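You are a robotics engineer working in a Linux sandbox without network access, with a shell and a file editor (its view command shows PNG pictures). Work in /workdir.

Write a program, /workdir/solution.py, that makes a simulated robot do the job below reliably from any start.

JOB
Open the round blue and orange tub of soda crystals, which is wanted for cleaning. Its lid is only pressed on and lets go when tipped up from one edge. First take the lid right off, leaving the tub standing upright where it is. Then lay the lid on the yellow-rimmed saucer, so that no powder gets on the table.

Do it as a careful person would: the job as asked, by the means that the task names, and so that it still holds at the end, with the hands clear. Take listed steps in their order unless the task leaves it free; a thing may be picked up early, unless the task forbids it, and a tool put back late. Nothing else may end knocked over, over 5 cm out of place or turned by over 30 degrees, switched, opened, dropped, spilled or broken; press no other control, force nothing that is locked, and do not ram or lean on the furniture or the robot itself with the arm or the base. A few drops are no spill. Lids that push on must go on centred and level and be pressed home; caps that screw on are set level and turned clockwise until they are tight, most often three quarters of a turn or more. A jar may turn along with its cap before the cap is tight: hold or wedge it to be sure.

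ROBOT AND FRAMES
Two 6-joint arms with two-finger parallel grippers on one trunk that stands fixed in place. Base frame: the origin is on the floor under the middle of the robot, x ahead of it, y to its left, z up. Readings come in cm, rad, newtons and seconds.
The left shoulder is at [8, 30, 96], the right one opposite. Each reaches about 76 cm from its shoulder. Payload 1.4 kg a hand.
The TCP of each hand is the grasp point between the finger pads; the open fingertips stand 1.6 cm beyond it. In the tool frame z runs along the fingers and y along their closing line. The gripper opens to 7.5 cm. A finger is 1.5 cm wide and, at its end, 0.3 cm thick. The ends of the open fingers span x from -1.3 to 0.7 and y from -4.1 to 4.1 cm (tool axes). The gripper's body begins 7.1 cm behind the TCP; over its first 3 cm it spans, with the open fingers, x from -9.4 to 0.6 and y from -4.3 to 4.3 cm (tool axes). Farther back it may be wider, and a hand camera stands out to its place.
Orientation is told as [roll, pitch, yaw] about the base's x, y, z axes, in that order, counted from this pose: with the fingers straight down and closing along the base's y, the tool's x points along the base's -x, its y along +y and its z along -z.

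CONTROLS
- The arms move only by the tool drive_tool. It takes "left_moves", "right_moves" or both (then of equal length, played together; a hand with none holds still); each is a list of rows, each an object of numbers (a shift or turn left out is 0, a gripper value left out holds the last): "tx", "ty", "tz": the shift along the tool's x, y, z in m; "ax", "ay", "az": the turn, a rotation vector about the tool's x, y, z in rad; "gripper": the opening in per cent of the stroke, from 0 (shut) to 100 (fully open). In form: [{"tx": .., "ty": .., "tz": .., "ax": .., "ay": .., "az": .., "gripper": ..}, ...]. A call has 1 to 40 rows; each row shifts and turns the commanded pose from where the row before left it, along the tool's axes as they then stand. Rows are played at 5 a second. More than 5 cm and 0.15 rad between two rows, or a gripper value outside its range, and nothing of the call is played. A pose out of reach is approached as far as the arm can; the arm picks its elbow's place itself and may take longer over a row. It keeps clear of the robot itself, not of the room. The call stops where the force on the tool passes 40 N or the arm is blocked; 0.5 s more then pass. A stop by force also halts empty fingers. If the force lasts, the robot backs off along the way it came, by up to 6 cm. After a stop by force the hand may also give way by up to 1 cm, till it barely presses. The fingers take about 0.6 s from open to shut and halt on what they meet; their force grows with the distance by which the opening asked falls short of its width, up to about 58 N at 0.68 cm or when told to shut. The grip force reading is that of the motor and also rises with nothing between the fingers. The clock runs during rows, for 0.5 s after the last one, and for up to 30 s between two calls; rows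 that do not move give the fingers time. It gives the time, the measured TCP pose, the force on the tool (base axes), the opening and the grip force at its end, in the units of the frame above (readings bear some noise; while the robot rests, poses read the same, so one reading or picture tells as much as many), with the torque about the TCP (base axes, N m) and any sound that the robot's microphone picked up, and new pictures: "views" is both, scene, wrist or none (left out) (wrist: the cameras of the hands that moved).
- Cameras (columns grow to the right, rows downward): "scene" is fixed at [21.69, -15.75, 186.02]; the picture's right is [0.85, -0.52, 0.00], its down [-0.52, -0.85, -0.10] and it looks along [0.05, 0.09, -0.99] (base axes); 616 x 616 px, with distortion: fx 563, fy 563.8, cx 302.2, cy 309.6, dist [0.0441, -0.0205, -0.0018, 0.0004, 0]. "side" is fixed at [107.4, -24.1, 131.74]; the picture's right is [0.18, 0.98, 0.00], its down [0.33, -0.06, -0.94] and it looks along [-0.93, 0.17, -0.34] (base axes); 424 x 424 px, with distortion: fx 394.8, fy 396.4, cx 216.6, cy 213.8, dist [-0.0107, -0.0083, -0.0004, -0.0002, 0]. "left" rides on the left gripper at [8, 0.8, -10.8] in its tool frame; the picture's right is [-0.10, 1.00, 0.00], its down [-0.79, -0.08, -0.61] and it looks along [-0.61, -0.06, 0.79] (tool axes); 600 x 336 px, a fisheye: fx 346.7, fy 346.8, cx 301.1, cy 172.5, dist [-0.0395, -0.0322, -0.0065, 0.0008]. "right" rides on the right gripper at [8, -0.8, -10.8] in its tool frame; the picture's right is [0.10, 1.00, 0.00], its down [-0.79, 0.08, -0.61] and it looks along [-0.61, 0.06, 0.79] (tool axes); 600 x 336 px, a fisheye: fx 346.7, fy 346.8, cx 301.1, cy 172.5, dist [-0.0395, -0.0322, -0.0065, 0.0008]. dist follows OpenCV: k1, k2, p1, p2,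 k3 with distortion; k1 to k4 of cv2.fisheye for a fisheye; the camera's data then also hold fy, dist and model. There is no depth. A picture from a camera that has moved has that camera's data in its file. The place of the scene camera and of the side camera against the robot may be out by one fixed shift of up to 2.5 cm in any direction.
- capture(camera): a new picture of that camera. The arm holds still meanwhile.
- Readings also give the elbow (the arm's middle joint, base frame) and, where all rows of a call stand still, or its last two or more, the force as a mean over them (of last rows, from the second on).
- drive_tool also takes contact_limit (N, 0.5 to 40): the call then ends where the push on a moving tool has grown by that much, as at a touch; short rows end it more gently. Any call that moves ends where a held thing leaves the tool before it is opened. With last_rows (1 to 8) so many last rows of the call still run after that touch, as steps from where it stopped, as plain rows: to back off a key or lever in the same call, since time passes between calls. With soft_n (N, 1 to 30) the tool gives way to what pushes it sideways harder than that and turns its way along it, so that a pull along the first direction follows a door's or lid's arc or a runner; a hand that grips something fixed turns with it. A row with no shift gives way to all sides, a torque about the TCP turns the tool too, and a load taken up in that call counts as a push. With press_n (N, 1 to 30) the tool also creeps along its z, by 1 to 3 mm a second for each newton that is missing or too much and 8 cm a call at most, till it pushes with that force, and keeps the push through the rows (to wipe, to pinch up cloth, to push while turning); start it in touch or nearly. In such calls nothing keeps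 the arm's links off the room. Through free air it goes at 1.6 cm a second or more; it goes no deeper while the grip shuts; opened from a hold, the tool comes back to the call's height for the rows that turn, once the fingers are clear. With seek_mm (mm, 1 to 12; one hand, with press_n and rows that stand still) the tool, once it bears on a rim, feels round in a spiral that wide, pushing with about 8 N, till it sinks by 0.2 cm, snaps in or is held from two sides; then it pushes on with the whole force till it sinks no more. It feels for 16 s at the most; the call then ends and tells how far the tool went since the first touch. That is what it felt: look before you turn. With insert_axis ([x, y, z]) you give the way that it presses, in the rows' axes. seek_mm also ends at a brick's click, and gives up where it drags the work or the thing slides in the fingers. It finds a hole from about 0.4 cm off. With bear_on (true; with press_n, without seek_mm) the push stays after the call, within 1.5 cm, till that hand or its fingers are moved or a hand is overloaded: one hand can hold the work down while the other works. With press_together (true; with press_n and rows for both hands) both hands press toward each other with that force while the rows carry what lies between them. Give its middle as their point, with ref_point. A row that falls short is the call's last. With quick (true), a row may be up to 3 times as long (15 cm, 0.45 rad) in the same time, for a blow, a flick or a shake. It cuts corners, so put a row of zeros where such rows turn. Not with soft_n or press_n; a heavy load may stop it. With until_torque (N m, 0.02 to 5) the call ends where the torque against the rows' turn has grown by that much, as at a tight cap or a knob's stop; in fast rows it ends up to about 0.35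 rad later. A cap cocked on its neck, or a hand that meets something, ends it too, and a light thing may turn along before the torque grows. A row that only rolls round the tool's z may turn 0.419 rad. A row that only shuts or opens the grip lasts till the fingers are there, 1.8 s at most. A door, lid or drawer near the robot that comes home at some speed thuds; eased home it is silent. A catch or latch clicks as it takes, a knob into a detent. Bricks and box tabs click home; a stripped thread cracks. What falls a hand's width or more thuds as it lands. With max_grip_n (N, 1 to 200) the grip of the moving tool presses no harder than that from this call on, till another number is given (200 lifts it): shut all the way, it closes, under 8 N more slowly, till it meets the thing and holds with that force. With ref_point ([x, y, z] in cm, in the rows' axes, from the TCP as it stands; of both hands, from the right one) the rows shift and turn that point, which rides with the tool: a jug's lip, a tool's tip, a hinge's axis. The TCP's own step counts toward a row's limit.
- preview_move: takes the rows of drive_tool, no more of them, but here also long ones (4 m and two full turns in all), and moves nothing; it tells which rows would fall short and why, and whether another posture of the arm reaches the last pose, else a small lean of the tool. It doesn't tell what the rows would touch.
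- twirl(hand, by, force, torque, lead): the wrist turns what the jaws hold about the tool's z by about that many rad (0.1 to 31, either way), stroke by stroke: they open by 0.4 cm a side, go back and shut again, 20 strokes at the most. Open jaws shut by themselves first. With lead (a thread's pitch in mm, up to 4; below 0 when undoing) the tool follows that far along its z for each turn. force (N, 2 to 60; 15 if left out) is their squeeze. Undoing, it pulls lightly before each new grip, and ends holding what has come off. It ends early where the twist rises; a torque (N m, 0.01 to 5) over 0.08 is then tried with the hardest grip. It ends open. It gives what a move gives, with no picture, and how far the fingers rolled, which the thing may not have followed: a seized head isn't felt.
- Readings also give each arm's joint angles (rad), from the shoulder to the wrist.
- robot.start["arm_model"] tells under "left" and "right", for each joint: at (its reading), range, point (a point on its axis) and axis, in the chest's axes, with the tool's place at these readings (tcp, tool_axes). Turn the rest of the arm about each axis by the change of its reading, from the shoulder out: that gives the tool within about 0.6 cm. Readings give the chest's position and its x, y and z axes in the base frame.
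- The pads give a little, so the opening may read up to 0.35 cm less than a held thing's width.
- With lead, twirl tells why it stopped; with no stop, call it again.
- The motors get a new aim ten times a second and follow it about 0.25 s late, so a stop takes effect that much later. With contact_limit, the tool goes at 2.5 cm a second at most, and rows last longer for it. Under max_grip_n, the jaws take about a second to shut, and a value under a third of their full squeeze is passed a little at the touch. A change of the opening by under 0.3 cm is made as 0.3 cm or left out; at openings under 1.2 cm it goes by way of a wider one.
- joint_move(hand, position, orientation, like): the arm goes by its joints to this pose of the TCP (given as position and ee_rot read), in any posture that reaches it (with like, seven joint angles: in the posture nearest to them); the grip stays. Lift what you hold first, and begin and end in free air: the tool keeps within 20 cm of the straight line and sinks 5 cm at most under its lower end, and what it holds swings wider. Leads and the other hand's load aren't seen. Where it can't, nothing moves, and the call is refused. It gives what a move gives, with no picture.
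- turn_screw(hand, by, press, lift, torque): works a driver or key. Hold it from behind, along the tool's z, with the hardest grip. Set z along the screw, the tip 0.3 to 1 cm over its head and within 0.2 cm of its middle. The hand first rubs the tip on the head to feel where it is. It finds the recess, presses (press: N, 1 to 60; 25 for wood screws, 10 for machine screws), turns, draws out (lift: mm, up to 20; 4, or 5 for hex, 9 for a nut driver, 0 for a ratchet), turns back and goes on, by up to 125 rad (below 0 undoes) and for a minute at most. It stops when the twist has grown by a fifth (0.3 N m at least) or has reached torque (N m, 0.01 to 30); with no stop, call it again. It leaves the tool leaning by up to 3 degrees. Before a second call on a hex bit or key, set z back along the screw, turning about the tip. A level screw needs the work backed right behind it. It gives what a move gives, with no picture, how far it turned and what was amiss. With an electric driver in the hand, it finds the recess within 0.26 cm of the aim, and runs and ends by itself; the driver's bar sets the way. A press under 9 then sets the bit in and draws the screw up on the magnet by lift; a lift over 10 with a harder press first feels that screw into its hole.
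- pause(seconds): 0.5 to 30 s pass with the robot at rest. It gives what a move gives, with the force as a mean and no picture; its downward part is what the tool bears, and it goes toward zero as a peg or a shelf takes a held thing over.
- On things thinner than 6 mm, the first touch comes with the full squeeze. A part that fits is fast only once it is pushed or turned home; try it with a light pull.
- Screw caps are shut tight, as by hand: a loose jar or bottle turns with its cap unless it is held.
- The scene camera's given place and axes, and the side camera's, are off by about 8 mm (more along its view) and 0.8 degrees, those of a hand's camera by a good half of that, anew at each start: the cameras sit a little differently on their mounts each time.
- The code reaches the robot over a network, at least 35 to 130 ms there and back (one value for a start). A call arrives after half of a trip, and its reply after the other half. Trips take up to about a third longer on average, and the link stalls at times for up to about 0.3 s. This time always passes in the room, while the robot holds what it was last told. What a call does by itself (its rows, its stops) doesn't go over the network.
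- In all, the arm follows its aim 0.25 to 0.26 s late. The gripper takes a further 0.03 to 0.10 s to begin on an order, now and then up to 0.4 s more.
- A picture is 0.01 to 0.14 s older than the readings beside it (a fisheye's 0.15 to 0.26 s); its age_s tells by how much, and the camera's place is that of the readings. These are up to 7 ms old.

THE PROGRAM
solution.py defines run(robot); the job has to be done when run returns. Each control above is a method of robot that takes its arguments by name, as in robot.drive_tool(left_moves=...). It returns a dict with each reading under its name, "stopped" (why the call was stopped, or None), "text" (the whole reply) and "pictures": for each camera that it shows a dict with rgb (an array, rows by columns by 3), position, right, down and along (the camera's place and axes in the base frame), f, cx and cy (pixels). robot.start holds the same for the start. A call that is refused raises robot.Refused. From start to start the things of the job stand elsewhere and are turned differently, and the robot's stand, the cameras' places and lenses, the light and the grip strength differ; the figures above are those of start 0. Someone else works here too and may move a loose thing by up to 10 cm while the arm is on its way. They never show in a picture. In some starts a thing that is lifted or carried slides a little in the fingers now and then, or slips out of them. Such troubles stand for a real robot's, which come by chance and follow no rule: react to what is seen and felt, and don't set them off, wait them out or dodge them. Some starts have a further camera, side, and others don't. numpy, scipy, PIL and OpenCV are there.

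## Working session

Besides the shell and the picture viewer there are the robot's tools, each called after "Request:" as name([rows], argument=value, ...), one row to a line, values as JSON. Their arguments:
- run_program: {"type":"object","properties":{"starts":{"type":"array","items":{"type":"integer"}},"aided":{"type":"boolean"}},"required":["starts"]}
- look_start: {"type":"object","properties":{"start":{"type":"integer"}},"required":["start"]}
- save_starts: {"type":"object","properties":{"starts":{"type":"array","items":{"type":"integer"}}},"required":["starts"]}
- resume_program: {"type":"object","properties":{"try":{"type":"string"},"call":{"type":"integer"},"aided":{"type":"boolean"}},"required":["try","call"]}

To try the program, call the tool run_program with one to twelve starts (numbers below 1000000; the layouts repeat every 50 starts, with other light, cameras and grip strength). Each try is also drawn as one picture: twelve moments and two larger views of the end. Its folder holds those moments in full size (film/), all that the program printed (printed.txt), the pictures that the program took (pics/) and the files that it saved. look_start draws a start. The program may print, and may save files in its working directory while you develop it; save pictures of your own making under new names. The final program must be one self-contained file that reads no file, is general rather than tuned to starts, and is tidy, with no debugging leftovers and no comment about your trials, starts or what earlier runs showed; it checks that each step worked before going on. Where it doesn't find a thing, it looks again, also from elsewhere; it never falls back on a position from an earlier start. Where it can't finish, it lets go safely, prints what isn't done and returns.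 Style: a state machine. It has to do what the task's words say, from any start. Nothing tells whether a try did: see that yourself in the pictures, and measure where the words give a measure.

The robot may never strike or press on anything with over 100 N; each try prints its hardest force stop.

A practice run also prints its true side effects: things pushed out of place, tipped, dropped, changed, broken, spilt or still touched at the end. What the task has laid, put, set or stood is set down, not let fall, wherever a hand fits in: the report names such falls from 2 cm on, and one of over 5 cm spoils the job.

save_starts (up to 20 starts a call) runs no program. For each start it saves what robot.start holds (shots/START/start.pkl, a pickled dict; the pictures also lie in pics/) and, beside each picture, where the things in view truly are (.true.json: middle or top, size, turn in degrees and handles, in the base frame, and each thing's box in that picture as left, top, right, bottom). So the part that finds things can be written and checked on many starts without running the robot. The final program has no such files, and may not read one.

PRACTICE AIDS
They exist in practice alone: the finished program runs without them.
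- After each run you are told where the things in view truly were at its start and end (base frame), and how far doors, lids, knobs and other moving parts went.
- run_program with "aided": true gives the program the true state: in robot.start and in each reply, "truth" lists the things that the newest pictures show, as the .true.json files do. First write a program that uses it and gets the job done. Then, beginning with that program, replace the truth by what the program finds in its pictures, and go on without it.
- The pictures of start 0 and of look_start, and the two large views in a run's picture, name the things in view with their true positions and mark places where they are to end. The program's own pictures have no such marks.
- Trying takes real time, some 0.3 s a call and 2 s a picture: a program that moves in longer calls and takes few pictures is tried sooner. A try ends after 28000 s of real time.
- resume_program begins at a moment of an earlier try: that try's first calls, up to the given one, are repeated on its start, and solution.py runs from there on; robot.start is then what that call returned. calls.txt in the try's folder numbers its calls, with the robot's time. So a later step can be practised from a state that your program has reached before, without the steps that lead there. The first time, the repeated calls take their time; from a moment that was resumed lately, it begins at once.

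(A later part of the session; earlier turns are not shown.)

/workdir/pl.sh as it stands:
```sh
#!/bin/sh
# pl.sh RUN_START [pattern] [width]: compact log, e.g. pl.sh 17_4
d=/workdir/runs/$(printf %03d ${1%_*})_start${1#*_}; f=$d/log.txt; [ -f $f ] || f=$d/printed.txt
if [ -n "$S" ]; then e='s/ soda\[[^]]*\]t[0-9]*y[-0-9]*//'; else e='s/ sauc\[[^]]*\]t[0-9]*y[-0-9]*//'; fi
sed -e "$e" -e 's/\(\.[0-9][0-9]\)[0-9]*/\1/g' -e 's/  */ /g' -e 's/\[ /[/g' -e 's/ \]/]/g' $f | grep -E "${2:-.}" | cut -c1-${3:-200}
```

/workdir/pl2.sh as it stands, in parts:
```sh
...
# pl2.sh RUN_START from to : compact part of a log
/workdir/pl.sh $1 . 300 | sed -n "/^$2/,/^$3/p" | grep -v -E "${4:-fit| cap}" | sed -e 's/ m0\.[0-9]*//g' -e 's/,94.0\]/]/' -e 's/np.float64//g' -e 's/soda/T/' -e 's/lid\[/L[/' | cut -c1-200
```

```bash
cd /workdir && ./pl.sh 67_2202 . 250 | sed -n '1,/^sight_lid/p' | grep -vE 'fit|discs|locate|cap ' | sed -e 's/ lid\[.*//' -e 's/np.float64//g' -e 's/ w[0-9.]* / /g' -e 's/,94.0\]t0/]/' | cut -c1-175 | sed -n '8,135p'
```

```text
 #8 t18 | l [64.3 -13.78 110.49] e[0.39 0.1 -1.2] F[3 -1 0] m0.64 | r [57.93 -28.65 106.18] e[-0.03 -0.08 -0.74] F[5 -2 3] m0.22 soda[67.5,-23.2]y-27
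 #11 t22 | l [66.17 -15.8 99.94] e[-0.04 0.2 0.36] F[-7 4 2] m0.44 | r [64.58 -28.56 96.] e[-0.07 -0.01 0.4] F[-5 3 -2] m0.23 soda[67.5,-23.2]y-27
clamp
 #13 t24 | l [66.07 -16.92 100.47] e[-0.19 0.27 1.01] F[-7 5 2] m0.36 soda[67.5,-23.2]y-27
 #15 t26 | r [64.65 -27.91 95.84] e[-0. -0.35 0.59] F[-7 0 -1] m0.15 soda[67.5,-23.2]y-27
 #16 t27 | l [66.32 -17.77 99.62] e[-0. 0.35 0.74] F[-9 6 2] m0.26 | r [65.2 -26.77 96.16] e[-0.24 -0.16 0.43] F[-8 1 -2] m0.13 soda[67.5,-23.2]y-27
 #17 t28 | l [66.29 -17.99 100.26] e[0.12 0.11 -1.11] F[-10 7 1] m0.24 soda[67.5,-23.2]y-27
 #18 t30 | l [66.6 -18.4 100.9] e[0.28 0.59 1.45] F[-8 7 2] m0.16 | r [65.47 -26.3 96.07] e[-0.27 -0.26 0.49] F[-4 0 0] m0.10 soda[67.6,-23.3]y-28
 #19 t31 | l [66.8 -18.16 100.43] e[0.11 0.07 0.45] F[3 -1 0] m0.16 soda[67.6,-23.3]y-28
ease
 #20 t32 | l [66.49 -18.56 100.31] e[1.08 1.17 0.53] F[5 -1 0] m0.16 | r [65.49 -26.13 95.77] e[0.3 -1.89 0.59] F[6 -5 2] m0.09 soda[67.6,-23.3]y-28
 #21 t33 | l [66.38 -18.7 100.36] e[2.26 2.46 0.74] F[13 -5 -2] m0.16 | r [65.5 -25.96 95.61] e[0.91 -3.47 0.81] F[5 -7 2] m0.09 soda[67.6,-23.3]y-28
 SQUEEZE 6.0 [(array([-4., -2., -2.]), 0.66), (array([-0., 6., -2.]), 0.5)]
 #22 t35 | l [64.33 -17.43 99.88] e[2.09 2. 0.28] F[7 -2 -2] m0.53 | r [64.32 -24.55 93.93] e[1.69 -3.58 -0.86] F[7 -7 0] m0.41 soda[66.6,-22.0]y-22
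 #23 t36 | l [64.54 -16.84 99.55] e[-0.2 -0.25 -0.39] F[7 -5 -2] m0.58 | r [64.02 -24.83 94.3] e[0.11 -0.41 -1.27] F[-7 1 -4] m0.40 soda[66.5,-21.9]y-22
 #24 t38 | l [64.57 -16.86 99.66] e[-0.02 -0.06 -1.73] F[-3 2 -1] m0.58 | r [63.93 -25.13 96.29] e[-0.05 -0.2 -1.3] F[6 -1 0] m0.38 soda[66.5,-21.9]y-23
 #25 t39 | l [64.54 -16.83 99.84] e[0.04 -0.04 -2.02] F[-3 1 0] m0.57 soda[66.5,-21.9]y-23
 #26 t41 | l [64.75 -14.45 99.95] e[-0.02 -0.19 -1.31] F[5 -3 -2] m0.64 | r [62.72 -27.65 95.79] e[0.34 0.06 -0.8] F[6 -2 1] m0.43 soda[66.5,-21.9]y-23
sight_tub
 PLAN [67.46 -23.5 96.55] [57.98 0.6 87.35] left in -95 hd -75 dip -4 s0.98 off[-2.47 0.23 5.96] | right in 55 hd 55 dip 36 s0.00 off[-0.8 1.99 3.3] [(1.8), (0.0)]
 #27 t44 | l [64.2 -12.81 111.48] e[0. -0.17 -0.52] F[-1 2 -1] m0.46 | r [57. -27.91 106.8] e[0.27 -0.18 -0.54] F[6 -2 4] m0.23 soda[66.5,-21.9]y-23
 PLAN [67.46 -23.5 96.55] [57.98 0.6 87.35] left in -90 hd -70 dip -4 s0.98 off[-1.79 1.01 5.52] | right in 60 hd 60 dip 32 s0.00 off[-0.32 2.26 2.92] [(1.0), (1.0)]
 #30 t47 | l [64.39 -11.94 110.35] e[0.44 0.03 -1.2] F[8 -3 -1] m0.54 | r [57.19 -27.65 106.56] e[-0.07 -0.11 -0.39] F[1 0 0] m0.25 soda[66.5,-21.9]y-23
 #33 t51 | l [66.01 -14.69 99.99] e[0.07 0.19 0.45] F[-7 5 1] m0.45 | r [63.69 -27.31 95.87] e[-0.08 -0.01 0.46] F[-7 3 -1] m0.22 soda[66.5,-21.9]y-23
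clamp
 #35 t52 | l [65.8 -15.86 100.28] e[-0.02 0.06 0.82] F[-8 4 1] m0.38 soda[66.5,-21.9]y-23
 #37 t54 | r [63.88 -26.55 95.73] e[-0.05 -0.23 0.25] F[10 -3 3] m0.18 soda[66.5,-21.9]y-23
 #38 t55 | l [65.84 -16.6 100.21] e[0.01 0.18 0.74] F[-5 4 1] m0.32 | r [63.87 -25.49 95.55] e[-0.4 -0.05 -0.03] F[-2 0 0] m0.19 soda[66.5,-21.9]y-23
 #39 t56 | r [64.22 -25.79 95.75] e[-0.1 0.12 0.54] F[-10 4 -3] m0.14 soda[66.5,-21.9]y-23
 #40 t57 | r [64.25 -25.56 95.49] e[-0.08 -0.09 -1.] F[3 0 0] m0.15 soda[66.5,-21.9]y-23
 #41 t58 | r [64.21 -25.82 96.8] e[-0.04 0.07 -0.65] F[0 1 -1] m0.13 soda[66.5,-21.9]y-23
 #42 t60 | l [66.23 -17.06 100.13] e[0.4 0.65 0.79] F[-8 7 1] m0.26 | r [64.76 -25.33 96.65] e[-0.41 -0.54 0.87] F[0 -2 3] m0.11 soda[66.6,-21.8]y-24
 #43 t61 | r [64.77 -25.4 95.83] e[-0.02 -0.12 0.62] F[1 -1 2] m0.09 soda[66.6,-21.8]y-24
 #44 t62 | l [66.08 -17.26 100.15] e[1.61 1.98 0.95] F[1 4 0] m0.25 | r [64.68 -24.86 95.35] e[0.38 -1.28 0.46] F[-2 -2 1] m0.09 soda[66.6,-21.8]y-24
 #45 t63 | l [65.92 -17.46 100.19] e[2.84 3.26 1.11] F[6 2 1] m0.25 | r [64.72 -24.74 95.05] e[0.91 -2.81 0.47] F[-8 -1 -2] m0.11 soda[66.6,-21.9]y-24
 #46 t64 | l [65.83 -17.6 100.23] e[4.17 4.56 1.31] F[5 6 0] m0.25 | r [64.7 -24.57 95.14] e[1.09 -4.47 -0.82] F[-3 -6 -2] m0.11 soda[66.6,-21.9]y-24
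 #47 t64 | l [65.68 -17.84 100.23] e[5.47 5.71 1.45] F[-2 13 0] m0.25 | r [64.7 -24.48 95.2] e[1.57 -6.05 -1.03] F[9 -13 2] m0.09 soda[66.6,-21.9]y-24
 SQUEEZE 12.0 [(array([-0., -11., -1.]), 0.86), (array([0., 11., 1.]), 0.63)]
pry
 #48 STOP stopped in row 2 (left hand): the arm was blocked (hand on something outside); the commanded pose is now the measured one []
 #48 t66 | l [66.25 -17.21 100.38] e[-0. -0.01 -0.12] F[-5 4 0] m0.26 soda[66.6,-22.0]y-24
! pry: stopped in row 2 (left hand): the arm was blocked (hand on s
recover
 #49 t67 | l [66.26 -17.18 100.47] e[0.01 0.02 -0.03] F[-6 5 1] m0.26 soda[66.6,-22.0]y-24
 #50 t68 | r [64.81 -25.02 94.9] e[0.02 0.03 0.01] F[1 0 0] m0.09 soda[66.6,-22.0]y-24
 #51 t69 | r [64.76 -25.08 95.31] e[-0.02 0.11 -1.26] F[7 -2 -1] m0.11 soda[66.6,-22.0]y-24
 #52 t71 | r [64.73 -25.03 95.78] e[-0.02 -0.19 -1.54] F[4 -2 -1] m0.10 soda[66.6,-22.0]y-24
 #53 t72 | l [65.35 -15.26 99.68] e[-0.46 -0.64 -0.98] F[-3 2 1] m0.47 | r [63.21 -26.61 96.32] e[-0.08 0.62 -0.72] F[7 -2 1] m0.22 soda[66.6,-22.0]y-24
survey
 #54 t78 | l [34.79 30.45 107.17] e[0.98 0.42 0.15] F[1 -1 0] m0.20 | r [34. -29.96 107.13] e[0.2 -0.14 0.11] F[2 0 2] m0.19 soda[66.6,-22.0]y-24
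sight_tub
 PLAN [66.47 -22.27 96.55] [58.25 0.33 87.35] left in -105 hd -69 dip -1 s0.98 off[-1.22 -0.83 5.87] | right in 45 hd 45 dip 36 s0.00 off[0.42 0.99 3.25] [(3.4), (0.0)]
 #58 t87 | l [63.02 -10. 114.17] e[0.03 0.49 0.35] F[0 0 0] m0.56 | r [54.59 -28.58 108.99] e[-0.3 0.01 0.19] F[-9 3 -7] m0.29 soda[66.6,-22.0]y-24
 PLAN [66.47 -22.27 96.55] [58.25 0.33 87.35] left in -105 hd -69 dip -1 s0.98 off[-0.72 -0.56 5.4] | right in 45 hd 45 dip 36 s0.00 off[0.97 0.57 2.8] [(3.9), (0.0)]
 #61 t90 | l [63.31 -10.08 113.5] e[-0.18 0.14 0.15] F[-6 4 -1] m0.56 | r [55.08 -28.81 108.4] e[-0.35 0.18 0.07] F[-4 1 -2] m0.28 soda[66.6,-22.0]y-24
 #64 t94 | l [68.39 -14.73 99.77] e[-0.17 0.24 0.82] F[-8 5 0] m0.17 | r [62.77 -26.53 95.39] e[-0.03 0.15 0.53] F[0 0 2] m0.57 soda[66.6,-22.0]y-24
clamp
 #66 t95 | l [68.03 -16.23 99.55] e[-0.02 0.19 0.79] F[2 -1 -1] m0.10 soda[66.6,-22.0]y-24
 #67 t96 | l [68.01 -16.26 100.53] e[0.17 0.02 -0.23] F[2 -2 0] m0.09 soda[66.6,-22.0]y-24
 #68 t97 | l [68.04 -16.15 99.46] e[0.13 0.06 -0.99] F[10 -6 -3] m0.11 soda[66.6,-22.0]y-24
 #69 t98 | l [67.95 -16.22 100.21] e[0.13 0.12 -1.39] F[4 -3 -1] m0.11 soda[66.6,-22.0]y-24
 #72 t100 | r [62.73 -25.93 95.64] e[-0.23 -0.3 0.15] F[-6 0 -2] m0.58 soda[66.6,-22.0]y-24
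 #74 t102 | l [67.66 -17.1 100.83] e[-0.06 0.24 1.09] F[6 -3 0] m0.07 | r [63.51 -24.69 95.86] e[-0.38 -0.14 0.28] F[-6 0 -2] m0.59 soda[66.6,-22.0]y-24
 #75 t104 | l [67.83 -16.95 100.61] e[-0.11 0.17 1.32] F[3 -1 2] m0.07 soda[66.6,-22.0]y-24
 #76 t104 | l [67.67 -17.09 99.63] e[-0.03 0.28 0.58] F[-3 2 0] m0.08 soda[66.6,-22.0]y-24
 #77 t105 | l [67.78 -16.93 99.62] e[-0.18 0.13 0.78] F[-4 2 1] m0.08 soda[66.6,-22.0]y-24
 #78 t107 | l [67.69 -17.86 99.21] e[0.17 0.39 0.35] F[-3 4 0] m0.02 | r [63.89 -24.49 95.5] e[-0.35 -0.39 0.09] F[-7 -1 -1] m0.59 soda[66.7,-22.0]y-24
 #79 t108 | l [67.78 -17.78 99.69] e[0.15 0.14 -1.01] F[-2 1 -1] m0.01 soda[66.7,-22.0]y-24
 #80 t110 | l [67.76 -17.81 99.77] e[0.19 0.13 -1.65] F[-2 2 -2] m0.01 soda[66.7,-22.0]y-24
 #81 t111 | l [67.75 -17.78 99.86] e[0.24 0.16 -1.84] F[8 -4 -2] m0.01 soda[66.7,-22.0]y-24
 #82 t112 | l [67.61 -18. 102.3] e[1.79 1.84 0.63] F[-7 8 4] m-0.02 | r [63.86 -24.25 95.34] e[-0.05 -1.77 0.2] F[-1 -4 1] m0.59 soda[66.6,-21.9]y-23
 #83 STOP stopped in row 1 (left hand): the force on the tool passed its limit at 40 N (the readings are from after the stop); the commanded pose is now the measured one []
 #83 t113 | l [67.86 -17.95 99.73] e[0.01 0.02 -0.03] F[-3 3 -1] m-0.01 | r [63.86 -24.38 95.14] e[-0.01 0.02 -0.01] F[1 0 0] m0.60 soda[66.6,-21.9]y-23
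! clamp: stopped in row 1 (left hand): the force on the tool passed i
recover
 #84 t114 | l [67.93 -17.89 99.7] e[0.08 0.08 -0.06] F[-5 4 1] m-0.01 soda[66.6,-21.9]y-23
 #85 t115 | r [63.85 -24.45 95.15] e[-0.01 -0.05 0.] F[0 0 0] m0.60 soda[66.6,-21.9]y-23
 #86 t116 | l [67.87 -17.73 98.94] e[-0.04 -0.02 -0.61] F[8 -5 -2] m-0.00 | r [63.77 -24.59 95.4] e[-0.09 -0.03 -0.96] F[2 0 -1] m0.59 soda[66.7,-21.9]y-23
 #87 STOP stopped in row 5 (left hand): the force on the tool passed its limit at 40 N (the readings are from after the stop); the commanded pose is now the measured one []
 #87 t118 | l [67.86 -17.88 97.22] e[-0.03 -0. 0.] F[9 -5 -3] m-0.01 | r [63.8 -24.6 95.55] e[0.01 0.03 -0.01] F[2 0 0] m0.59 soda[66.7,-21.9]y-23
! recover: stopped in row 5 (left hand): the force on the tool passed i
recover
survey
 #88 t126 | l [33.82 29.99 107.49] e[-0. -0.04 0.46] F[2 0 3] m0.19 | r [34.08 -29.94 107.04] e[0.29 -0.08 0.02] F[3 -1 3] m0.19 soda[68.1,-15.5]y-10
sight_tub
 PLAN [67.95 -15.64 96.55] [57.98 0.6 87.35] left in -90 hd -70 dip -4 s0.98 off[0. 0. 6.04] | right in 60 hd 60 dip 32 s0.00 off[0. 0. 3.25] [(0.8), (0.7)]
 #92 t135 | l [66.28 -4.98 112.3] e[0.02 0.12 0.22] F[-6 3 -1] m0.47 | r [57.86 -22.27 107.29] e[-0.22 -0.33 0.01] F[-10 0 -7] m0.17 soda[68.1,-15.5]y-10
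 PLAN [67.95 -15.64 96.55] [57.98 0.6 87.35] left in -105 hd -75 dip -2 s0.98 off[-0.79 -0.89 5.27] | right in 45 hd 45 dip 36 s0.00 off[0.77 0.73 2.97] [(1.5), (0.0)]
 #95 t138 | l [66.08 -6.07 112.01] e[-0.29 -0.19 0.67] F[-8 3 -1] m0.39 | r [58.14 -20.09 106.26] e[-0.1 0.06 -0.74] F[-3 -1 -2] m0.24 soda[68.1,-15.5]y-10
 #98 t142 | l [69.9 -8.45 99.57] e[-0.09 0.17 0.83] F[-8 4 1] m0.20 | r [63.72 -20.09 95.63] e[-0.26 -0.05 0.78] F[-4 0 1] m0.63 soda[68.1,-15.5]y-10
clamp
 #100 t143 | l [69.32 -10.23 99.75] e[-0.13 -0.03 -0.28] F[-2 2 0] m0.17 soda[68.1,-15.5]y-10
 #103 t145 | r [64.34 -19.3 95.5] e[-0.15 -0.16 0.48] F[-7 -1 -1] m0.64 soda[68.1,-15.5]y-10
 #104 t146 | r [64.49 -19.34 95.98] e[-0.28 -0.03 -1.28] F[-1 1 -2] m0.63 soda[68.1,-15.5]y-10
 #105 t147 | l [69.28 -10.69 100.73] e[-0.08 0.18 1.2] F[-9 4 2] m0.14 | r [65. -18.6 96.59] e[-0.07 -0.1 1.04] F[-5 0 0] m0.64 soda[68.1,-15.5]y-10
 #106 t148 | l [69.39 -10.61 98.3] e[-0.14 0.04 0.08] F[3 0 0] m0.17 | r [64.91 -18.79 95.46] e[-0.13 -0.04 0.85] F[0 1 1] m0.64 soda[68.1,-15.5]y-10
 #107 t150 | l [69.34 -10.65 100.78] e[0.08 0.04 -0.39] F[-7 4 -1] m0.14 | r [64.81 -18.59 95.61] e[-0.14 -0.31 -0.62] F[-3 0 -2] m0.64 soda[68.1,-15.5]y-10
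 #108 t151 | l [69.32 -10.64 99.07] e[-0.03 0.15 0.16] F[-1 0 1] m0.16 | r [65.27 -18.61 96.29] e[-0.18 0.04 -0.15] F[-4 -1 -1] m0.64 soda[68.1,-15.5]y-10
 #109 t153 | l [69.32 -11.26 99.55] e[0.2 0.55 0.34] F[-10 6 2] m0.13 | r [65.39 -18.04 96.03] e[-0.29 -0.24 0.55] F[-5 -1 0] m0.59 soda[68.2,-15.5]y-11
 #110 t154 | l [69.22 -11.48 99.64] e[1.6 2.22 0.48] F[-2 4 0] m0.13 | r [65.38 -17.81 95.91] e[0.11 -1.65 0.7] F[-4 -2 2] m0.59 soda[68.2,-15.5]y-11
 #111 t154 | l [69.12 -11.73 99.7] e[3.06 3.79 0.59] F[12 2 0] m0.12 | r [65.39 -17.69 95.86] e[0.58 -3.14 0.91] F[-6 -6 2] m0.59 soda[68.2,-15.5]y-11
 #112 t155 | l [69.04 -11.9 99.73] e[4.59 5.37 0.7] F[12 5 -1] m0.11 | r [65.38 -17.56 95.82] e[1.05 -4.59 1.11] F[-11 -8 0] m0.59 soda[68.2,-15.5]y-11
 #113 t156 | l [68.99 -11.98 99.64] e[5.36 6.14 0.64] F[-12 16 3] m0.11 | r [65.43 -17.5 95.82] e[1.36 -5.3 1.23] F[-9 -10 3] m0.58 soda[68.3,-15.5]y-11
 #114 STOP stopped in row 1 (left hand): the arm was blocked (hand on something outside); the commanded pose is now the measured one []
 #114 t157 | l [69.6 -11.52 99.64] e[-0. -0.01 0.02] F[-12 7 0] m0.12 | r [65.44 -17.98 95.68] e[-0.01 0.08 0.07] F[2 -1 0] m0.58 soda[68.4,-15.6]y-11
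! clamp: stopped in row 1 (left hand): the arm was blocked (hand on s
recover
 #115 t158 | l [69.65 -11.45 99.63] e[0.05 0.06 0.01] F[-11 6 0] m0.12 soda[68.4,-15.6]y-11
 #116 t159 | r [65.46 -18.03 95.68] e[0.01 0.03 0.07] F[0 0 0] m0.58 soda[68.4,-15.6]y-11
 #117 t161 | l [69.39 -9.62 99.12] e[-0.28 -0.79 -1.3] F[2 0 -1] m0.16 | r [63.86 -19.32 95.75] e[0.04 0.67 -0.62] F[5 0 1] m0.62 soda[68.4,-15.6]y-11
survey
 #118 t168 | l [35.03 30.62 107.17] e[1.23 0.59 0.15] F[2 -1 2] m0.19 | r [34.35 -29.88 107.05] e[0.54 -0.06 0.02] F[3 0 2] m0.20 soda[68.4,-15.6]y-11
sight_tub
 PLAN [68.19 -15.64 96.55] [58.25 0.33 87.35] left in -90 hd -70 dip -4 s0.98 off[-1.07 -1.32 5.67] | right in 60 hd 60 dip 32 s0.00 off[0.47 0.62 3.29] [(0.8), (1.5)]
 #122 t177 | l [65.04 -4.08 113.86] e[-0.05 0.24 0.23] F[-7 3 0] m0.46 | r [55.99 -21.91 108.91] e[-0.27 -0.31 0.08] F[-3 -1 -1] m0.26 soda[68.4,-15.6]y-11
 PLAN [68.19 -15.64 96.55] [58.25 0.33 87.35] left in -90 hd -70 dip -4 s0.98 off[-0.72 -0.91 5.19] | right in 60 hd 60 dip 28 s0.00 off[0.92 0.57 2.84] [(0.8), (1.4)]
 #125 t180 | l [65.28 -3.97 113.43] e[-0.16 -0.05 0.28] F[-10 4 -1] m0.45 | r [56.61 -21.97 108.65] e[-0.1 -0.32 0.26] F[4 1 4] m0.26 soda[68.4,-15.6]y-11
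 #128 t185 | l [68.32 -8.14 99.61] e[0.05 0.05 0.4] F[-7 4 2] m0.48 | r [65.55 -21.02 95.69] e[-0.13 0.17 0.27] F[-8 2 -2] m0.38 soda[68.4,-15.6]y-11
clamp
 #130 t186 | l [67.91 -9.51 99.78] e[0.1 0.09 -1.09] F[0 0 -2] m0.50 soda[68.4,-15.6]y-11
 #133 t187 | r [65.84 -20.29 96.44] e[-0.13 -0.3 0.49] F[-7 0 -2] m0.32 soda[68.4,-15.6]y-11
 #135 t188 | l [67.89 -10.31 100.27] e[-0.02 0.16 0.82] F[-8 4 2] m0.52 | r [66.09 -18.94 96.] e[-0.04 -0.16 0.57] F[-4 0 0] m0.27 soda[68.4,-15.6]y-11
 #136 t190 | r [66.18 -19.22 95.93] e[-0.01 0.17 -0.87] F[4 0 -1] m0.28 soda[68.4,-15.6]y-11
 #137 t191 | r [66.05 -18.94 96.43] e[-0.03 -0.15 -1.32] F[0 0 -3] m0.27 soda[68.4,-15.6]y-11
 #138 t193 | l [67.98 -10.84 100.07] e[0.13 0.54 0.76] F[-11 6 2] m0.48 | r [66.63 -18.66 96.44] e[-0.2 -0.47 0.42] F[-2 -1 1] m0.24 soda[68.5,-15.6]y-12
 #139 t193 | l [67.88 -11.04 100.1] e[1.27 1.96 0.88] F[-7 6 2] m0.48 | r [66.59 -18.49 96.47] e[0.42 -2.02 0.87] F[4 -5 2] m0.24 soda[68.5,-15.6]y-12
 #140 t194 | l [67.83 -11.19 100.18] e[2.48 3.38 1.05] F[-4 8 -1] m0.47 | r [66.57 -18.35 96.34] e[1.11 -3.58 1.13] F[6 -7 4] m0.25 soda[68.6,-15.5]y-12
 #141 t195 | l [67.8 -11.34 100.2] e[3.76 4.75 1.19] F[2 9 0] m0.46 | r [66.58 -18.19 96.23] e[1.87 -5.06 1.4] F[-14 -8 -1] m0.24 soda[68.6,-15.5]y-12
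```

```bash
cd /workdir && ls && wc -l src/*.py && cat mk.sh && grep -n "15 \* disc" -B25 -A25 src/d_plan.py
```

```text
__pycache__
dev
final_v13.py
mk.sh
mont.py
pics
pl.sh
pl2.sh
runs
sheet.py
shots
show.py
solution.py
src
src_old1
src_v1
src_v10
src_v11
src_v12
src_v13
src_v14
src_v15
src_v16
src_v2
src_v3
src_v4
src_v5
src_v6
src_v7
src_v8
src_v9
start0
tab.py
v
  122 src/a_head.py
  385 src/b_vis.py
  270 src/c_kin.py
  256 src/d_plan.py
  484 src/e_job.py
 1517 total
#!/bin/sh
# mk.sh [extra files]: build solution.py; no extras = the final form
cd /workdir && cat src/a_head.py src/b_vis.py src/c_kin.py src/d_plan.py src/e_job.py "$@" > solution.py && python3 -m py_compile solution.py && wc -l solution.py
34-class Layout:
35-    """The top of the tub's lid and the middle of the saucer's rim."""
36-    tub: np.ndarray
37-    saucer: np.ndarray
38-    seating: Seating
39-
40-    def crowding(self, centres, radii):
41-        """How near these balls come to the table, the things and the trunk; inf if they touch."""
42-        heights = centres[:, 2] - (self.tub[2] - TUB_HEIGHT)
43-        rooms = [heights, np.maximum(centres[:, 0] - 15, centres[:, 2] - 103)]
44-        for middle, radius, height in ((self.tub, LID_RADIUS, TUB_HEIGHT),
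45-                                       (self.saucer, SAUCER_RADIUS + 2, SAUCER_HEIGHT)):
46-            outside = np.linalg.norm(level(centres - middle), axis=1) - radius
47-            rooms.append(np.maximum(outside, heights - height))
48-        room = (np.array(rooms) - radii).min()
49-        beyond = level(centres - self.tub) @ (self.saucer - self.tub) < 0
50-        stoop = (CLUTTER_HEIGHT - heights + radii)[beyond].max(initial=0)
51-        return np.inf if room < 0.5 else 0.4 * max(3.0 - room, 0) ** 2 + stoop
52-
53-
54-def read_layout(picture, earlier):
55-    """The layout that a fixed camera shows, or None."""
56-    discs = find_discs(picture, SURVEY_HEIGHT)[:2]
57-    if len(discs) < 2:
58-        return None
59:    lid, saucer = sorted(discs, key=lambda disc: 15 * disc.radius - disc.band)  # small and orange
60-    tub = lid.placed(LID_RADIUS)
61-    if earlier:
62-        if abs(tub[2] - earlier.tub[2]) > TUB_HEIGHT / 2:
63-            return None
64-        tub = lid.at_height(earlier.tub[2], LID_RADIUS)
65-    rim = tub[2] - TUB_HEIGHT + SAUCER_HEIGHT
66-    return Layout(tub, saucer.at_height(rim, SAUCER_RADIUS), Seating())
67-
68-
69-@dataclass
70-class Approach:
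71-    """How a hand meets the tub's wall."""
72-    arm: Arm
73-    ahead: np.ndarray  # the way it comes
74-    push: np.ndarray  # its force for each newton of squeeze
75-    axes: np.ndarray
76-    depth: float  # under the top of the lid
77-    width: float
78-
79-    @property
80-    def distance(self):
81-        """How far before the tub's axis the fingertips touch."""
82-        aside = self.width / 2 * np.cross(UP, self.ahead) @ self.axes[:, 1]
83-        return np.sqrt(wall_radius(self.depth) ** 2 - aside ** 2)
84-
```

```bash
cd /workdir && cat src/e_job.py | head -520
```

```text
# ---------------------------------------------------------------- the job

class Job:
    """The state machine: each state is a method that returns the next one, or None at the end."""

    def __init__(self, robot):
        self.robot = robot
        self.arms = Arms(robot)
        self.layout = None
        self.ways = ()  # the approaches in use
        self.failed = []  # approaches that came to nothing
        self.attempt = 0  # the index of the attempt that is next
        self.squeeze = 0.0
        self.loads = {}  # by how much each arm is aimed into the tub for that squeeze
        self.eased = False
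        self.tub_seen = None  # the tub as the working hand's camera last saw it
        self.closed_at = None  # the lid's place in the layout before it was pulled at
        self.seat = None  # where the fingertips took the lid
        self.bite = 0.0  # how much deeper than on a lid that lies square they took it
        self.laying = None
        self.saucer = None  # its place in the readings of the arm that carries the lid
        self.lid_loose = self.lid_off = self.lid_laid = False
        self.setbacks = []

    # ------------------------------------------------------------ moving

    def top(self, arm):
        """The top of the tub's lid in this arm's readings."""
        return self.layout.tub + arm.offset

    def travel(self, goals, widths=None):
        """Move over the things to these joint angles; an arm without a goal goes home."""
        paths = {}
        for arm in self.arms.both:
            floor = self.top(arm)[2] + 3.5 if self.layout else arm.kin.lowest(arm.home)
            if arm in goals or np.abs(arm.aim - arm.home).max() > 0.05:
                paths[arm] = arm.overhead(goals.get(arm, arm.home), floor)
        if paths:
            self.arms.drive(paths, widths)

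    def park(self, swing=0.0):
        """Take both arms home, clear of the things, and swing them outward by this angle."""
        goals = {arm: arm.home + [swing * np.sign(arm.kin.point[0, 1]), 0, 0, 0, 0, 0]
                 for arm in self.arms.both}
        self.travel(goals)
        for arm in goals:
            self.arms.reset(arm)

    def move_to(self, gap, **options):
        """Take the fingertips straight to this distance from the tub's wall."""
        self.arms.drive({way.arm: way.arm.straight(*way.pose(self.top(way.arm), gap))
                         for way in self.ways}, **options)

    def mend_heights(self):
        """Bring fingertips that are too high or too low to their heights on the tub."""
        self.arms.settle({way.arm: (way.arm.tip + way.slack(self.top(way.arm)) * UP, way.axes)
                          for way in self.ways}, 0.45, pace=0.5)

    def touch(self, gap):
        """Line the fingertips up by sight, then bring them slowly to the wall."""
        for way in self.ways:
            for _ in range(3):
                change = self.find_tub(way.arm, NEAR)
                self.arms.settle({way.arm: way.pose(self.top(way.arm), 1.8)}, 0.4)
                if change < 0.5 or self.layout.seating.askew:  # a lid alone shows badly edge-on
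                    break
        self.arms.settle({way.arm: way.pose(self.top(way.arm), 0.9) for way in self.ways}, pace=1.0)
        self.move_to(gap, pace=0.4)
        self.mend_heights()

    def touch_lid(self, gap):
        """Bring the fingertips to the loose lid, and note where it belongs on the tub."""
        self.touch(gap)
        if not self.layout.seating.askew:
            self.closed_at = self.layout.tub - level(self.layout.seating.shift)

    def back_off(self, gap):
        """Take the hands from the tub, lowering them first so that a raised lid is not dragged."""
        for way in self.ways:
            if way.arm.feels_lid():  # a prying finger that has passed the skirt shuts on the lid
                way.depth += way.slack(self.top(way.arm))
                way.width, self.lid_loose = PINCH_WIDTH, True
                self.arms.grip(way.arm, way.width)
        self.mend_heights()
        self.move_to(gap, pace=1.0)

    def next_attempt(self):
        """The attempt that is next, made gentler for each time that an arm was stopped."""
        attempt, stops = ATTEMPTS[self.attempt], sum("blocked" in s for s in self.setbacks)
        if stops:
            first, share = ATTEMPTS[0], 0.9 ** (stops - 1)
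            return attempt._replace(lag=share * first.lag, force=share * first.force, lift=0.0)
        return attempt

    def strains(self, loads, attempt):
        """Whether aiming the arms so much farther into the tub is more than one of them bears."""
        return any(arm.kin.strain(arm.q, arm.aim + load, attempt.lag, attempt.force) > 1
                   for arm, load in loads.items())

    def press(self, attempt):
        """Squeeze the tub's wall between the two hands, as hard as asked or as they can."""
        brace, touches = self.ways[1], [way.arm.tip for way in self.ways]
        self.squeeze, self.loads = 0.0, {way.arm: 0.0 for way in self.ways}
        for step in [3.0] * 7 + [1.5, 0.75]:
            force = self.squeeze + step
            loads = {way.arm: force * way.give(way.arm.q) for way in self.ways}
            more = {arm: load - self.loads[arm] for arm, load in loads.items()}
            if force > attempt.squeeze or self.strains(more, attempt):
                continue
            self.arms.drive({arm: [arm.aim + load] for arm, load in more.items()}, rest=0)
            self.squeeze, self.loads = force, loads
            if brace.slack(self.top(brace.arm)) > 0.8:
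                brace.push = level(brace.push)
            if any(flat_distance(way.arm.tip, tip) > 2.2 for way, tip in zip(self.ways, touches)):
                self.relax(pace=3.5)
                raise Setback("the tub slides between the hands")

    def relax(self, pace=1.0):
        """End the squeeze."""
        paths = {arm: [arm.aim - load] for arm, load in self.loads.items()}
        self.arms.drive(paths, pace=pace, rest=0)

    def take_rim(self, arm):
        """Shut the jaws and feel whether the lid is between them."""
        self.arms.grip(arm, 0.0, max_grip_n=GRIP, rest=2)
        if not arm.feels_lid():
            raise Setback("the fingers missed the lid's rim")

    def carry_to(self, arm, tip, axes):
        """Take the lid, held level and clear of the tub, to this pose."""
        self.arms.drive({arm: arm.overhead(arm.angles(tip, axes), self.top(arm)[2] + 2)}, pace=2.0)

    # ------------------------------------------------------------ looking

    def view(self, camera):
        return Picture(self.robot.capture(camera=camera)["pictures"][camera])

    def fixed_views(self):
        return (self.view(c) for c in ("scene", "side") if c in self.robot.start["pictures"])

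    def clear_views(self):
        """Pictures of the fixed cameras with the arms parked, then with them swung aside."""
        for swing in (0.0, 0.3):
            self.park(swing)
            yield from self.fixed_views()

    def adopt(self, layout):
        """Take over a new layout, in which either the lid or the whole tub may have moved."""
        pulled_at = self.lid_loose and self.closed_at is not None
        if pulled_at and ASKEW < flat_distance(layout.tub, self.closed_at) < TUB_TOP_RADIUS:
            layout.seating = Seating.cocked(level(layout.tub - self.closed_at))
        elif self.layout:
            if self.lid_loose and not self.layout.seating.askew:
                layout.seating = self.layout.seating
            moved = level(layout.tub - self.layout.tub)
            for arm in self.arms.both:  # the hands' own cameras have followed a small drift
                arm.offset -= moved if np.linalg.norm(moved) < 3.0 else level(arm.offset)
        self.layout = layout

    def find_tub(self, arm, span):
        """Correct the tub's place by the hand's camera; gives the size of the correction."""
        before = self.top(arm)
        top = arm.locate(arm.picture(), self.layout.seating.outline, before, span)
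        if top is None:
            self.lid_loose |= self.closed_at is not None  # a lid that was pulled at may lie askew
            raise Setback("the tub and its lid are not where they were")
        if flat_distance(top, before) > MOST_MISMATCH:  # the tub has been moved, not the saucer
            self.layout.tub = self.layout.tub + level(top - before)
        arm.offset = top - self.layout.tub
        return np.linalg.norm(top - before)

    def sight(self, plan):
        """Plan the approaches, look at the tub from their lookouts, and plan anew by that."""
        scale = 1 + 0.2 * (len(self.setbacks) % 3)
        for look in range(5):
            self.ways = plan(self.arms.both, self.layout, self.failed)
            goals = {way.arm: way.arm.angles(*way.lookout(self.top(way.arm), scale))
                     for way in self.ways}
            self.travel(goals, {way.arm: way.width if look else STROKE for way in self.ways})
            if max([self.find_tub(way.arm, FAR) for way in self.ways]) < 2.0 and look:
                self.move_to(STANDOFF, widths={way.arm: way.width for way in self.ways}, pace=1.5)
                return
        raise Setback("the looks at the tub do not agree")

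    def tub_at_hand(self, arm):
        """The tub as the camera of a hand that touches it shows it."""
        picture, top = arm.picture(), arm.apparent(self.top(arm))
        return max((fit_outline(picture, self.layout.seating.outline, top, arm.lean @ UP, reach)
                    for reach in ((14, 8, 4, 3), (8, 4, 3))), key=Fit.merit)

    def lid_gap(self, arm):
        """How far the lid's near edge stands above its seat on the tub; nan if that is unclear."""
        picture, tub = arm.picture(), self.tub_seen
        body = fit_outline(picture, body_outline, tub.top, tub.normal, slack=0.5, lean=0.04)
        return lid_rise(picture, body) if body.share > 0.5 else np.nan

    # ------------------------------------------------------------ states: loosening the lid

    def survey(self):
        """Find the tub and the saucer."""
        for picture in self.clear_views():
            layout = read_layout(picture, self.layout)
            if layout:
                self.adopt(layout)
                return self.sight_lid if self.lid_loose else self.sight_tub
        raise Setback("the saucer and the tub with its lid are not both in view")

    def sight_tub(self):
        """Bring the hands before the tub's wall, on opposite sides."""
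        self.sight(plan_clamp)
        return self.clamp

    def clamp(self):
        """Take the tub between the two hands."""
        attempt = self.next_attempt()
        self.touch(0.0)
        loads = {way.arm: attempt.squeeze * way.give(way.arm.q) for way in self.ways}
        if self.strains(loads, attempt) and not self.eased:
            return self.ease
        self.press(attempt)
        return self.pry

    def ease(self):
        """Draw the tub a finger's breadth nearer if the arms are too stretched to squeeze it."""
        self.eased, arms = True, [way.arm for way in self.ways]
        self.press(LIGHT_HOLD)
        shift = EASING * unit(level(arms[0].kin.point[0] - self.layout.tub))
        self.arms.drive({arm: [arm.shifted(shift)] for arm in arms}, pace=0.4)
        for arm in arms:
            arm.offset += 0.7 * shift
        self.relax()
        self.back_off(STANDOFF + 0.5)
        return self.sight_tub

    def pry(self):
        """Open the jaws under the lid's skirt so that its edge comes up, and ease it down again."""
        way, attempt = self.ways[0], self.next_attempt()
        self.attempt = (self.attempt + 1) % len(ATTEMPTS)
        arm, clamped, self.closed_at = way.arm, way.arm.aim, None
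        for lift in np.arange(min(attempt.lift, 0.35 * self.squeeze), 0, -0.4):
            lifting = arm.shifted(0.25 * UP) + arm.kin.give(arm.q, lift * UP)
            if arm.kin.strain(arm.q, lifting, attempt.lag, attempt.force) < 1.13:
                self.arms.drive({arm: [lifting]}, {arm: PRY_WIDTH + 0.5}, rest=0)
                break
        self.tub_seen = self.tub_at_hand(arm)
        slack = np.clip(way.slack(self.top(arm)) + 0.3, -0.4, 0.8)
        width = PRY_WIDTH + 0.5 + attempt.stroke + slack
        for further in (0.0, 0.5):
            self.lid_loose = True  # if the stroke is cut short, a pull at the lid has to tell
            self.arms.grip(arm, width + further, rest=0)
            self.lid_loose = self.lid_gap(arm) > 0.14
            if self.lid_loose:
                break
        self.arms.drive({arm: [clamped]}, {arm: PRY_WIDTH}, rest=0)
        return self.unclamp

    def unclamp(self):
        """Let go of the tub; if the lid has held, a harder attempt follows."""
        self.relax()
        self.back_off(STANDOFF + 0.5)
        if self.lid_loose:
            self.ways = ()
            return self.survey
        if self.attempt:
            return self.clamp
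        raise Setback("the lid does not let go")

    # ------------------------------------------------------------ states: moving the lid

    def sight_lid(self):
        """Bring one hand before the loose lid's rim."""
        self.sight(plan_pinch)
        return self.pinch

    def pinch(self):
        """Take the loose lid by as much as it stands out from the tub's wall."""
        way = self.ways[0]
        arm, planned = way.arm, self.layout.seating
        if not planned.askew:
            self.layout.seating = read_seating(arm.picture(), arm.apparent(self.top(arm)),
                                               arm.lean @ UP)
        lid = self.layout.seating
        way.depth = PINCH_DEPTH + lid.droop(way.ahead)
        if planned.recedes(way.ahead) and lid.recedes(way.ahead):
            return self.scoop
        self.bite = min(lid.overhang(way.ahead), OVERHANG)
        if self.bite < -0.08:
            raise Setback("the lid does not stand out toward the hand")
        self.touch_lid(-0.2 - self.bite)
        self.take_rim(arm)
        self.seat = arm.tip
        return self.free if self.bite < OVERHANG - 0.7 else self.lift

    def scoop(self):
        """Slide the lower finger in over the tub's rim, under the raised edge of a shifted lid."""
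        way, lid = self.ways[0], self.layout.seating
        arm, dip = way.arm, turn(SCOOP_DIP * np.cross(UP, way.ahead))
        self.ways = (replace(way, axes=dip @ way.axes, depth=way.depth - PINCH_WIDTH / 2),)
        shove = max(SCOOP_ROOM + lid.overhang(way.ahead), 0)
        self.touch_lid(-shove if shove else 0.4)
        for forward, down in ((-0.25, 1.5), (SCOOP_BITE + (0.6 if shove else 1.0), 0.8)):
            self.arms.glide(arm, arm.tip + forward * way.ahead - down * UP, dip @ way.axes, 0.5)
        self.take_rim(arm)
        self.ways, self.bite = (way,), SCOOP_BITE
        self.layout.seating = Seating.cocked(level(lid.shift) + shove * way.ahead)
        self.seat = level(arm.tip) + (self.top(arm)[2] - LID_HEIGHT) * UP
        return self.draw

    def free(self):
        """Raise the lid a little and see to it that the tub stays behind."""
        way = self.ways[0]
        arm, askew = way.arm, self.layout.seating.askew
        self.tub_seen = self.tub_at_hand(arm)
        for rise, back in ((1.4, 0.0), (1.8, 0.15), (2.2, 0.3), (2.8, 0.3)):
            tip = self.seat + rise * UP - back * way.ahead  # the lower finger must not rub the wall
            self.arms.glide(arm, tip, way.axes, 0.5)
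            if arm.tip[2] > self.seat[2] + 1.1 and (askew or self.lid_gap(arm) > 0.5):
                return self.draw
        self.arms.glide(arm, self.seat, way.axes, 0.5)
        self.lid_loose = False
        raise Setback("the lid does not come off")

    def draw(self):
        """Draw the lid out over the tub's rim and rest it there."""
        way, lid = self.ways[0], self.layout.seating
        arm, back = way.arm, self.seat - level(lid.shift) - OVERHANG * way.ahead
        for tip in (self.seat, back):
            self.arms.glide(arm, tip + DRAW_RISE * UP, way.axes, 0.7)
        self.arms.settle({arm: (back + 0.4 * UP, way.axes)}, 0.3, pace=0.5)
        self.arms.grip(arm, PINCH_WIDTH)
        if not lid.askew:
            body = self.tub_seen.top - lid.shift, self.tub_seen.normal
            if body_shift(arm.picture(), *body, -way.ahead) > OVERHANG / 2:
                self.arms.glide(arm, self.seat, way.axes, 0.5)
                raise Setback("the tub has come along with the lid")
        self.seat = back + (OVERHANG - self.bite) * way.ahead
        return self.regrip

    def regrip(self):
        """Take the lid again, now with the fingers well over and under it."""
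        way = self.ways[0]
        arm, deep = way.arm, self.seat - 0.1 * way.ahead - 0.2 * UP
        for back in (flat_distance(arm.tip, deep), 0.0):
            self.arms.settle({arm: (deep - back * way.ahead, way.axes)}, 0.3, pace=0.7)
        self.take_rim(arm)
        return self.lift

    def lift(self):
        """Take the lid right off the tub."""
        way = self.ways[0]
        way.arm.holds_lid = self.lid_off = True
        self.arms.glide(way.arm, self.seat + CARRY_RISE * UP, way.axes, 0.8)
        return self.carry

    def carry(self):
        """Bring the lid over the saucer as the hand's camera shows it."""
        arm = self.ways[0].arm
        _, self.laying = plan_lay(arm, self.layout, np.sign(arm.axes[2, 1]))
        if self.laying is None:
            raise Setback("the hand cannot get at the saucer")
        self.saucer = self.layout.saucer + arm.offset
        self.carry_to(arm, *self.laying.pose(self.saucer, TUB_HEIGHT - SAUCER_HEIGHT + CARRY_RISE))
        self.arms.glide(arm, *self.laying.pose(self.saucer, 12.0), 1.5)
        for rise, span in ((9.0, FAR), (6.5, NEAR)):
            saucer = arm.locate(arm.picture(), saucer_outline, self.saucer, span)
            if saucer is None:
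                raise Setback("the saucer is not where it was")
            self.saucer = saucer
            self.arms.settle({arm: self.laying.pose(saucer, rise)}, 0.4, pace=1.5)
        self.layout.saucer[:2] = (self.saucer - arm.offset)[:2]
        return self.line_up

    def line_up(self):
        """Tip the lid toward the saucer and centre it as the camera overhead shows the two."""
        arm, ahead, rise = self.ways[0].arm, heading(self.laying.azimuth), 5.4
        normal = unit(UP + LAY_DIP * ahead)
        unseen = "the saucer does not show under the lid"
        for _ in range(4):
            self.arms.settle({arm: self.laying.pose(self.saucer, rise, LAY_DIP)}, 0.3, pace=1.0)
            if not arm.feels_lid():
                raise Setback("the lid has slipped from the fingers")
            stray = lid_stray(self.view("scene"), self.layout.saucer, rise, normal)
            if stray is None and unseen not in self.setbacks:  # after that, the hand's view must do
                raise Setback(unseen)
            if stray is None or np.linalg.norm(stray - LAY_LEAD * ahead) < 0.9:
                return self.lay
            self.saucer = self.saucer - (stray - LAY_LEAD * ahead)
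        raise Setback("the lid does not come over the saucer's middle")

    def lay(self):
        """Set the lid's far edge down on the saucer; whatever stops the hand ends the descent."""
        arm, pose = self.ways[0].arm, self.laying.pose
        with suppress(Setback):
            self.arms.glide(arm, *pose(self.saucer, 2.4, LAY_DIP), 0.5)
        return self.release

    def release(self):
        """Open, and let the lid's near edge slide down off the lower finger."""
        arm, pose = self.ways[0].arm, self.laying.pose
        arm.holds_lid = False
        self.arms.grip(arm, LEAVE_WIDTH)
        for rise, back in LEAVE_PATH:
            self.arms.glide(arm, *pose(self.saucer, rise, LEAVE_DIP, back), 0.5)
        return self.check

    def check(self):
        """See where the lid has come to lie; one that is back on the tub is taken again."""
        self.ways = ()
        for picture in self.clear_views():
            if find_lid(picture, self.layout.tub, UP, 4.0) is not None:
                self.lid_off = False
                return self.survey
            stray = lid_stray(picture, self.layout.saucer, 0.6)
            if stray is None:  # the saucer's rim may be hidden
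                self.lid_laid = find_lid(picture, self.layout.saucer, UP, 2.5) is not None
            else:
                self.lid_laid = np.linalg.norm(stray) < 3.0
            if self.lid_laid:
                return self.finish
        self.setbacks.append("the lid shows neither on the saucer nor on the tub")
        return self.finish

    def finish(self):
        """Leave the hands clear of everything."""
        self.park()

    # ------------------------------------------------------------ states: after a setback

    def recover(self):
        """Get the hands clear of the things and begin again with a fresh look."""
        if any(arm.holds_lid and arm.feels_lid() for arm in self.arms.both):
            return self.bring_back
        self.failed += self.ways
        try:
            for way in self.ways:
                way.arm.holds_lid = False
                self.arms.grip(way.arm, way.width)
            if any(way.is_at(self.top(way.arm)) for way in self.ways):
                self.back_off(STANDOFF + OVERHANG * self.lid_loose)
        finally:
            self.ways = ()
        if self.lid_laid or len(self.setbacks) >= MOST_SETBACKS:
            return self.finish
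        return self.check if self.lid_off else self.survey

    def bring_back(self):
        """Hold the lid over the tub again and look for the saucer anew."""
        way = self.ways[0]
        self.carry_to(way.arm, self.seat + CARRY_RISE * UP, way.axes)
        if self.setbacks[-2:-1] != self.setbacks[-1:] and len(self.setbacks) < MOST_SETBACKS:
            for picture in self.fixed_views():
                for disc in find_discs(picture, SURVEY_HEIGHT):
                    saucer = disc.at_height(self.layout.saucer[2], SAUCER_RADIUS)
                    if (flat_distance(saucer, self.layout.tub) > LID_RADIUS + SAUCER_RADIUS - 1
                            and abs(disc.placed(SAUCER_RADIUS)[2] - saucer[2]) < 5):
                        self.layout.saucer = saucer
                        return self.carry
        return self.put_back

    def put_back(self):
        """Rest the lid on the tub, standing out so far that the lower finger misses the rim."""
        way = self.ways[0]
        spare = max(self.layout.seating.overhang(way.ahead) - OVERHANG, 0)
        for rise in (DRAW_RISE, 0.3):
            tip = self.seat - (0.6 - spare) * way.ahead + rise * UP
            self.arms.settle({way.arm: (tip, way.axes)}, 0.3, pace=0.5)
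        way.arm.holds_lid = self.lid_off = False
        return self.recover


def run(robot):
    job = Job(robot)
    state = job.survey
    while state is not None:
        try:
            state = state()
        except (Setback, robot.Refused) as setback:
            job.setbacks.append(str(setback))
            state = job.recover if len(job.setbacks) < MOST_SETBACKS + 4 else None
    if not job.lid_laid:
        undone = "lay the lid" if job.lid_off else "take the lid off the tub and lay it"
        print(f"Not done: {undone} on the saucer ({job.setbacks[-1]}).")
```

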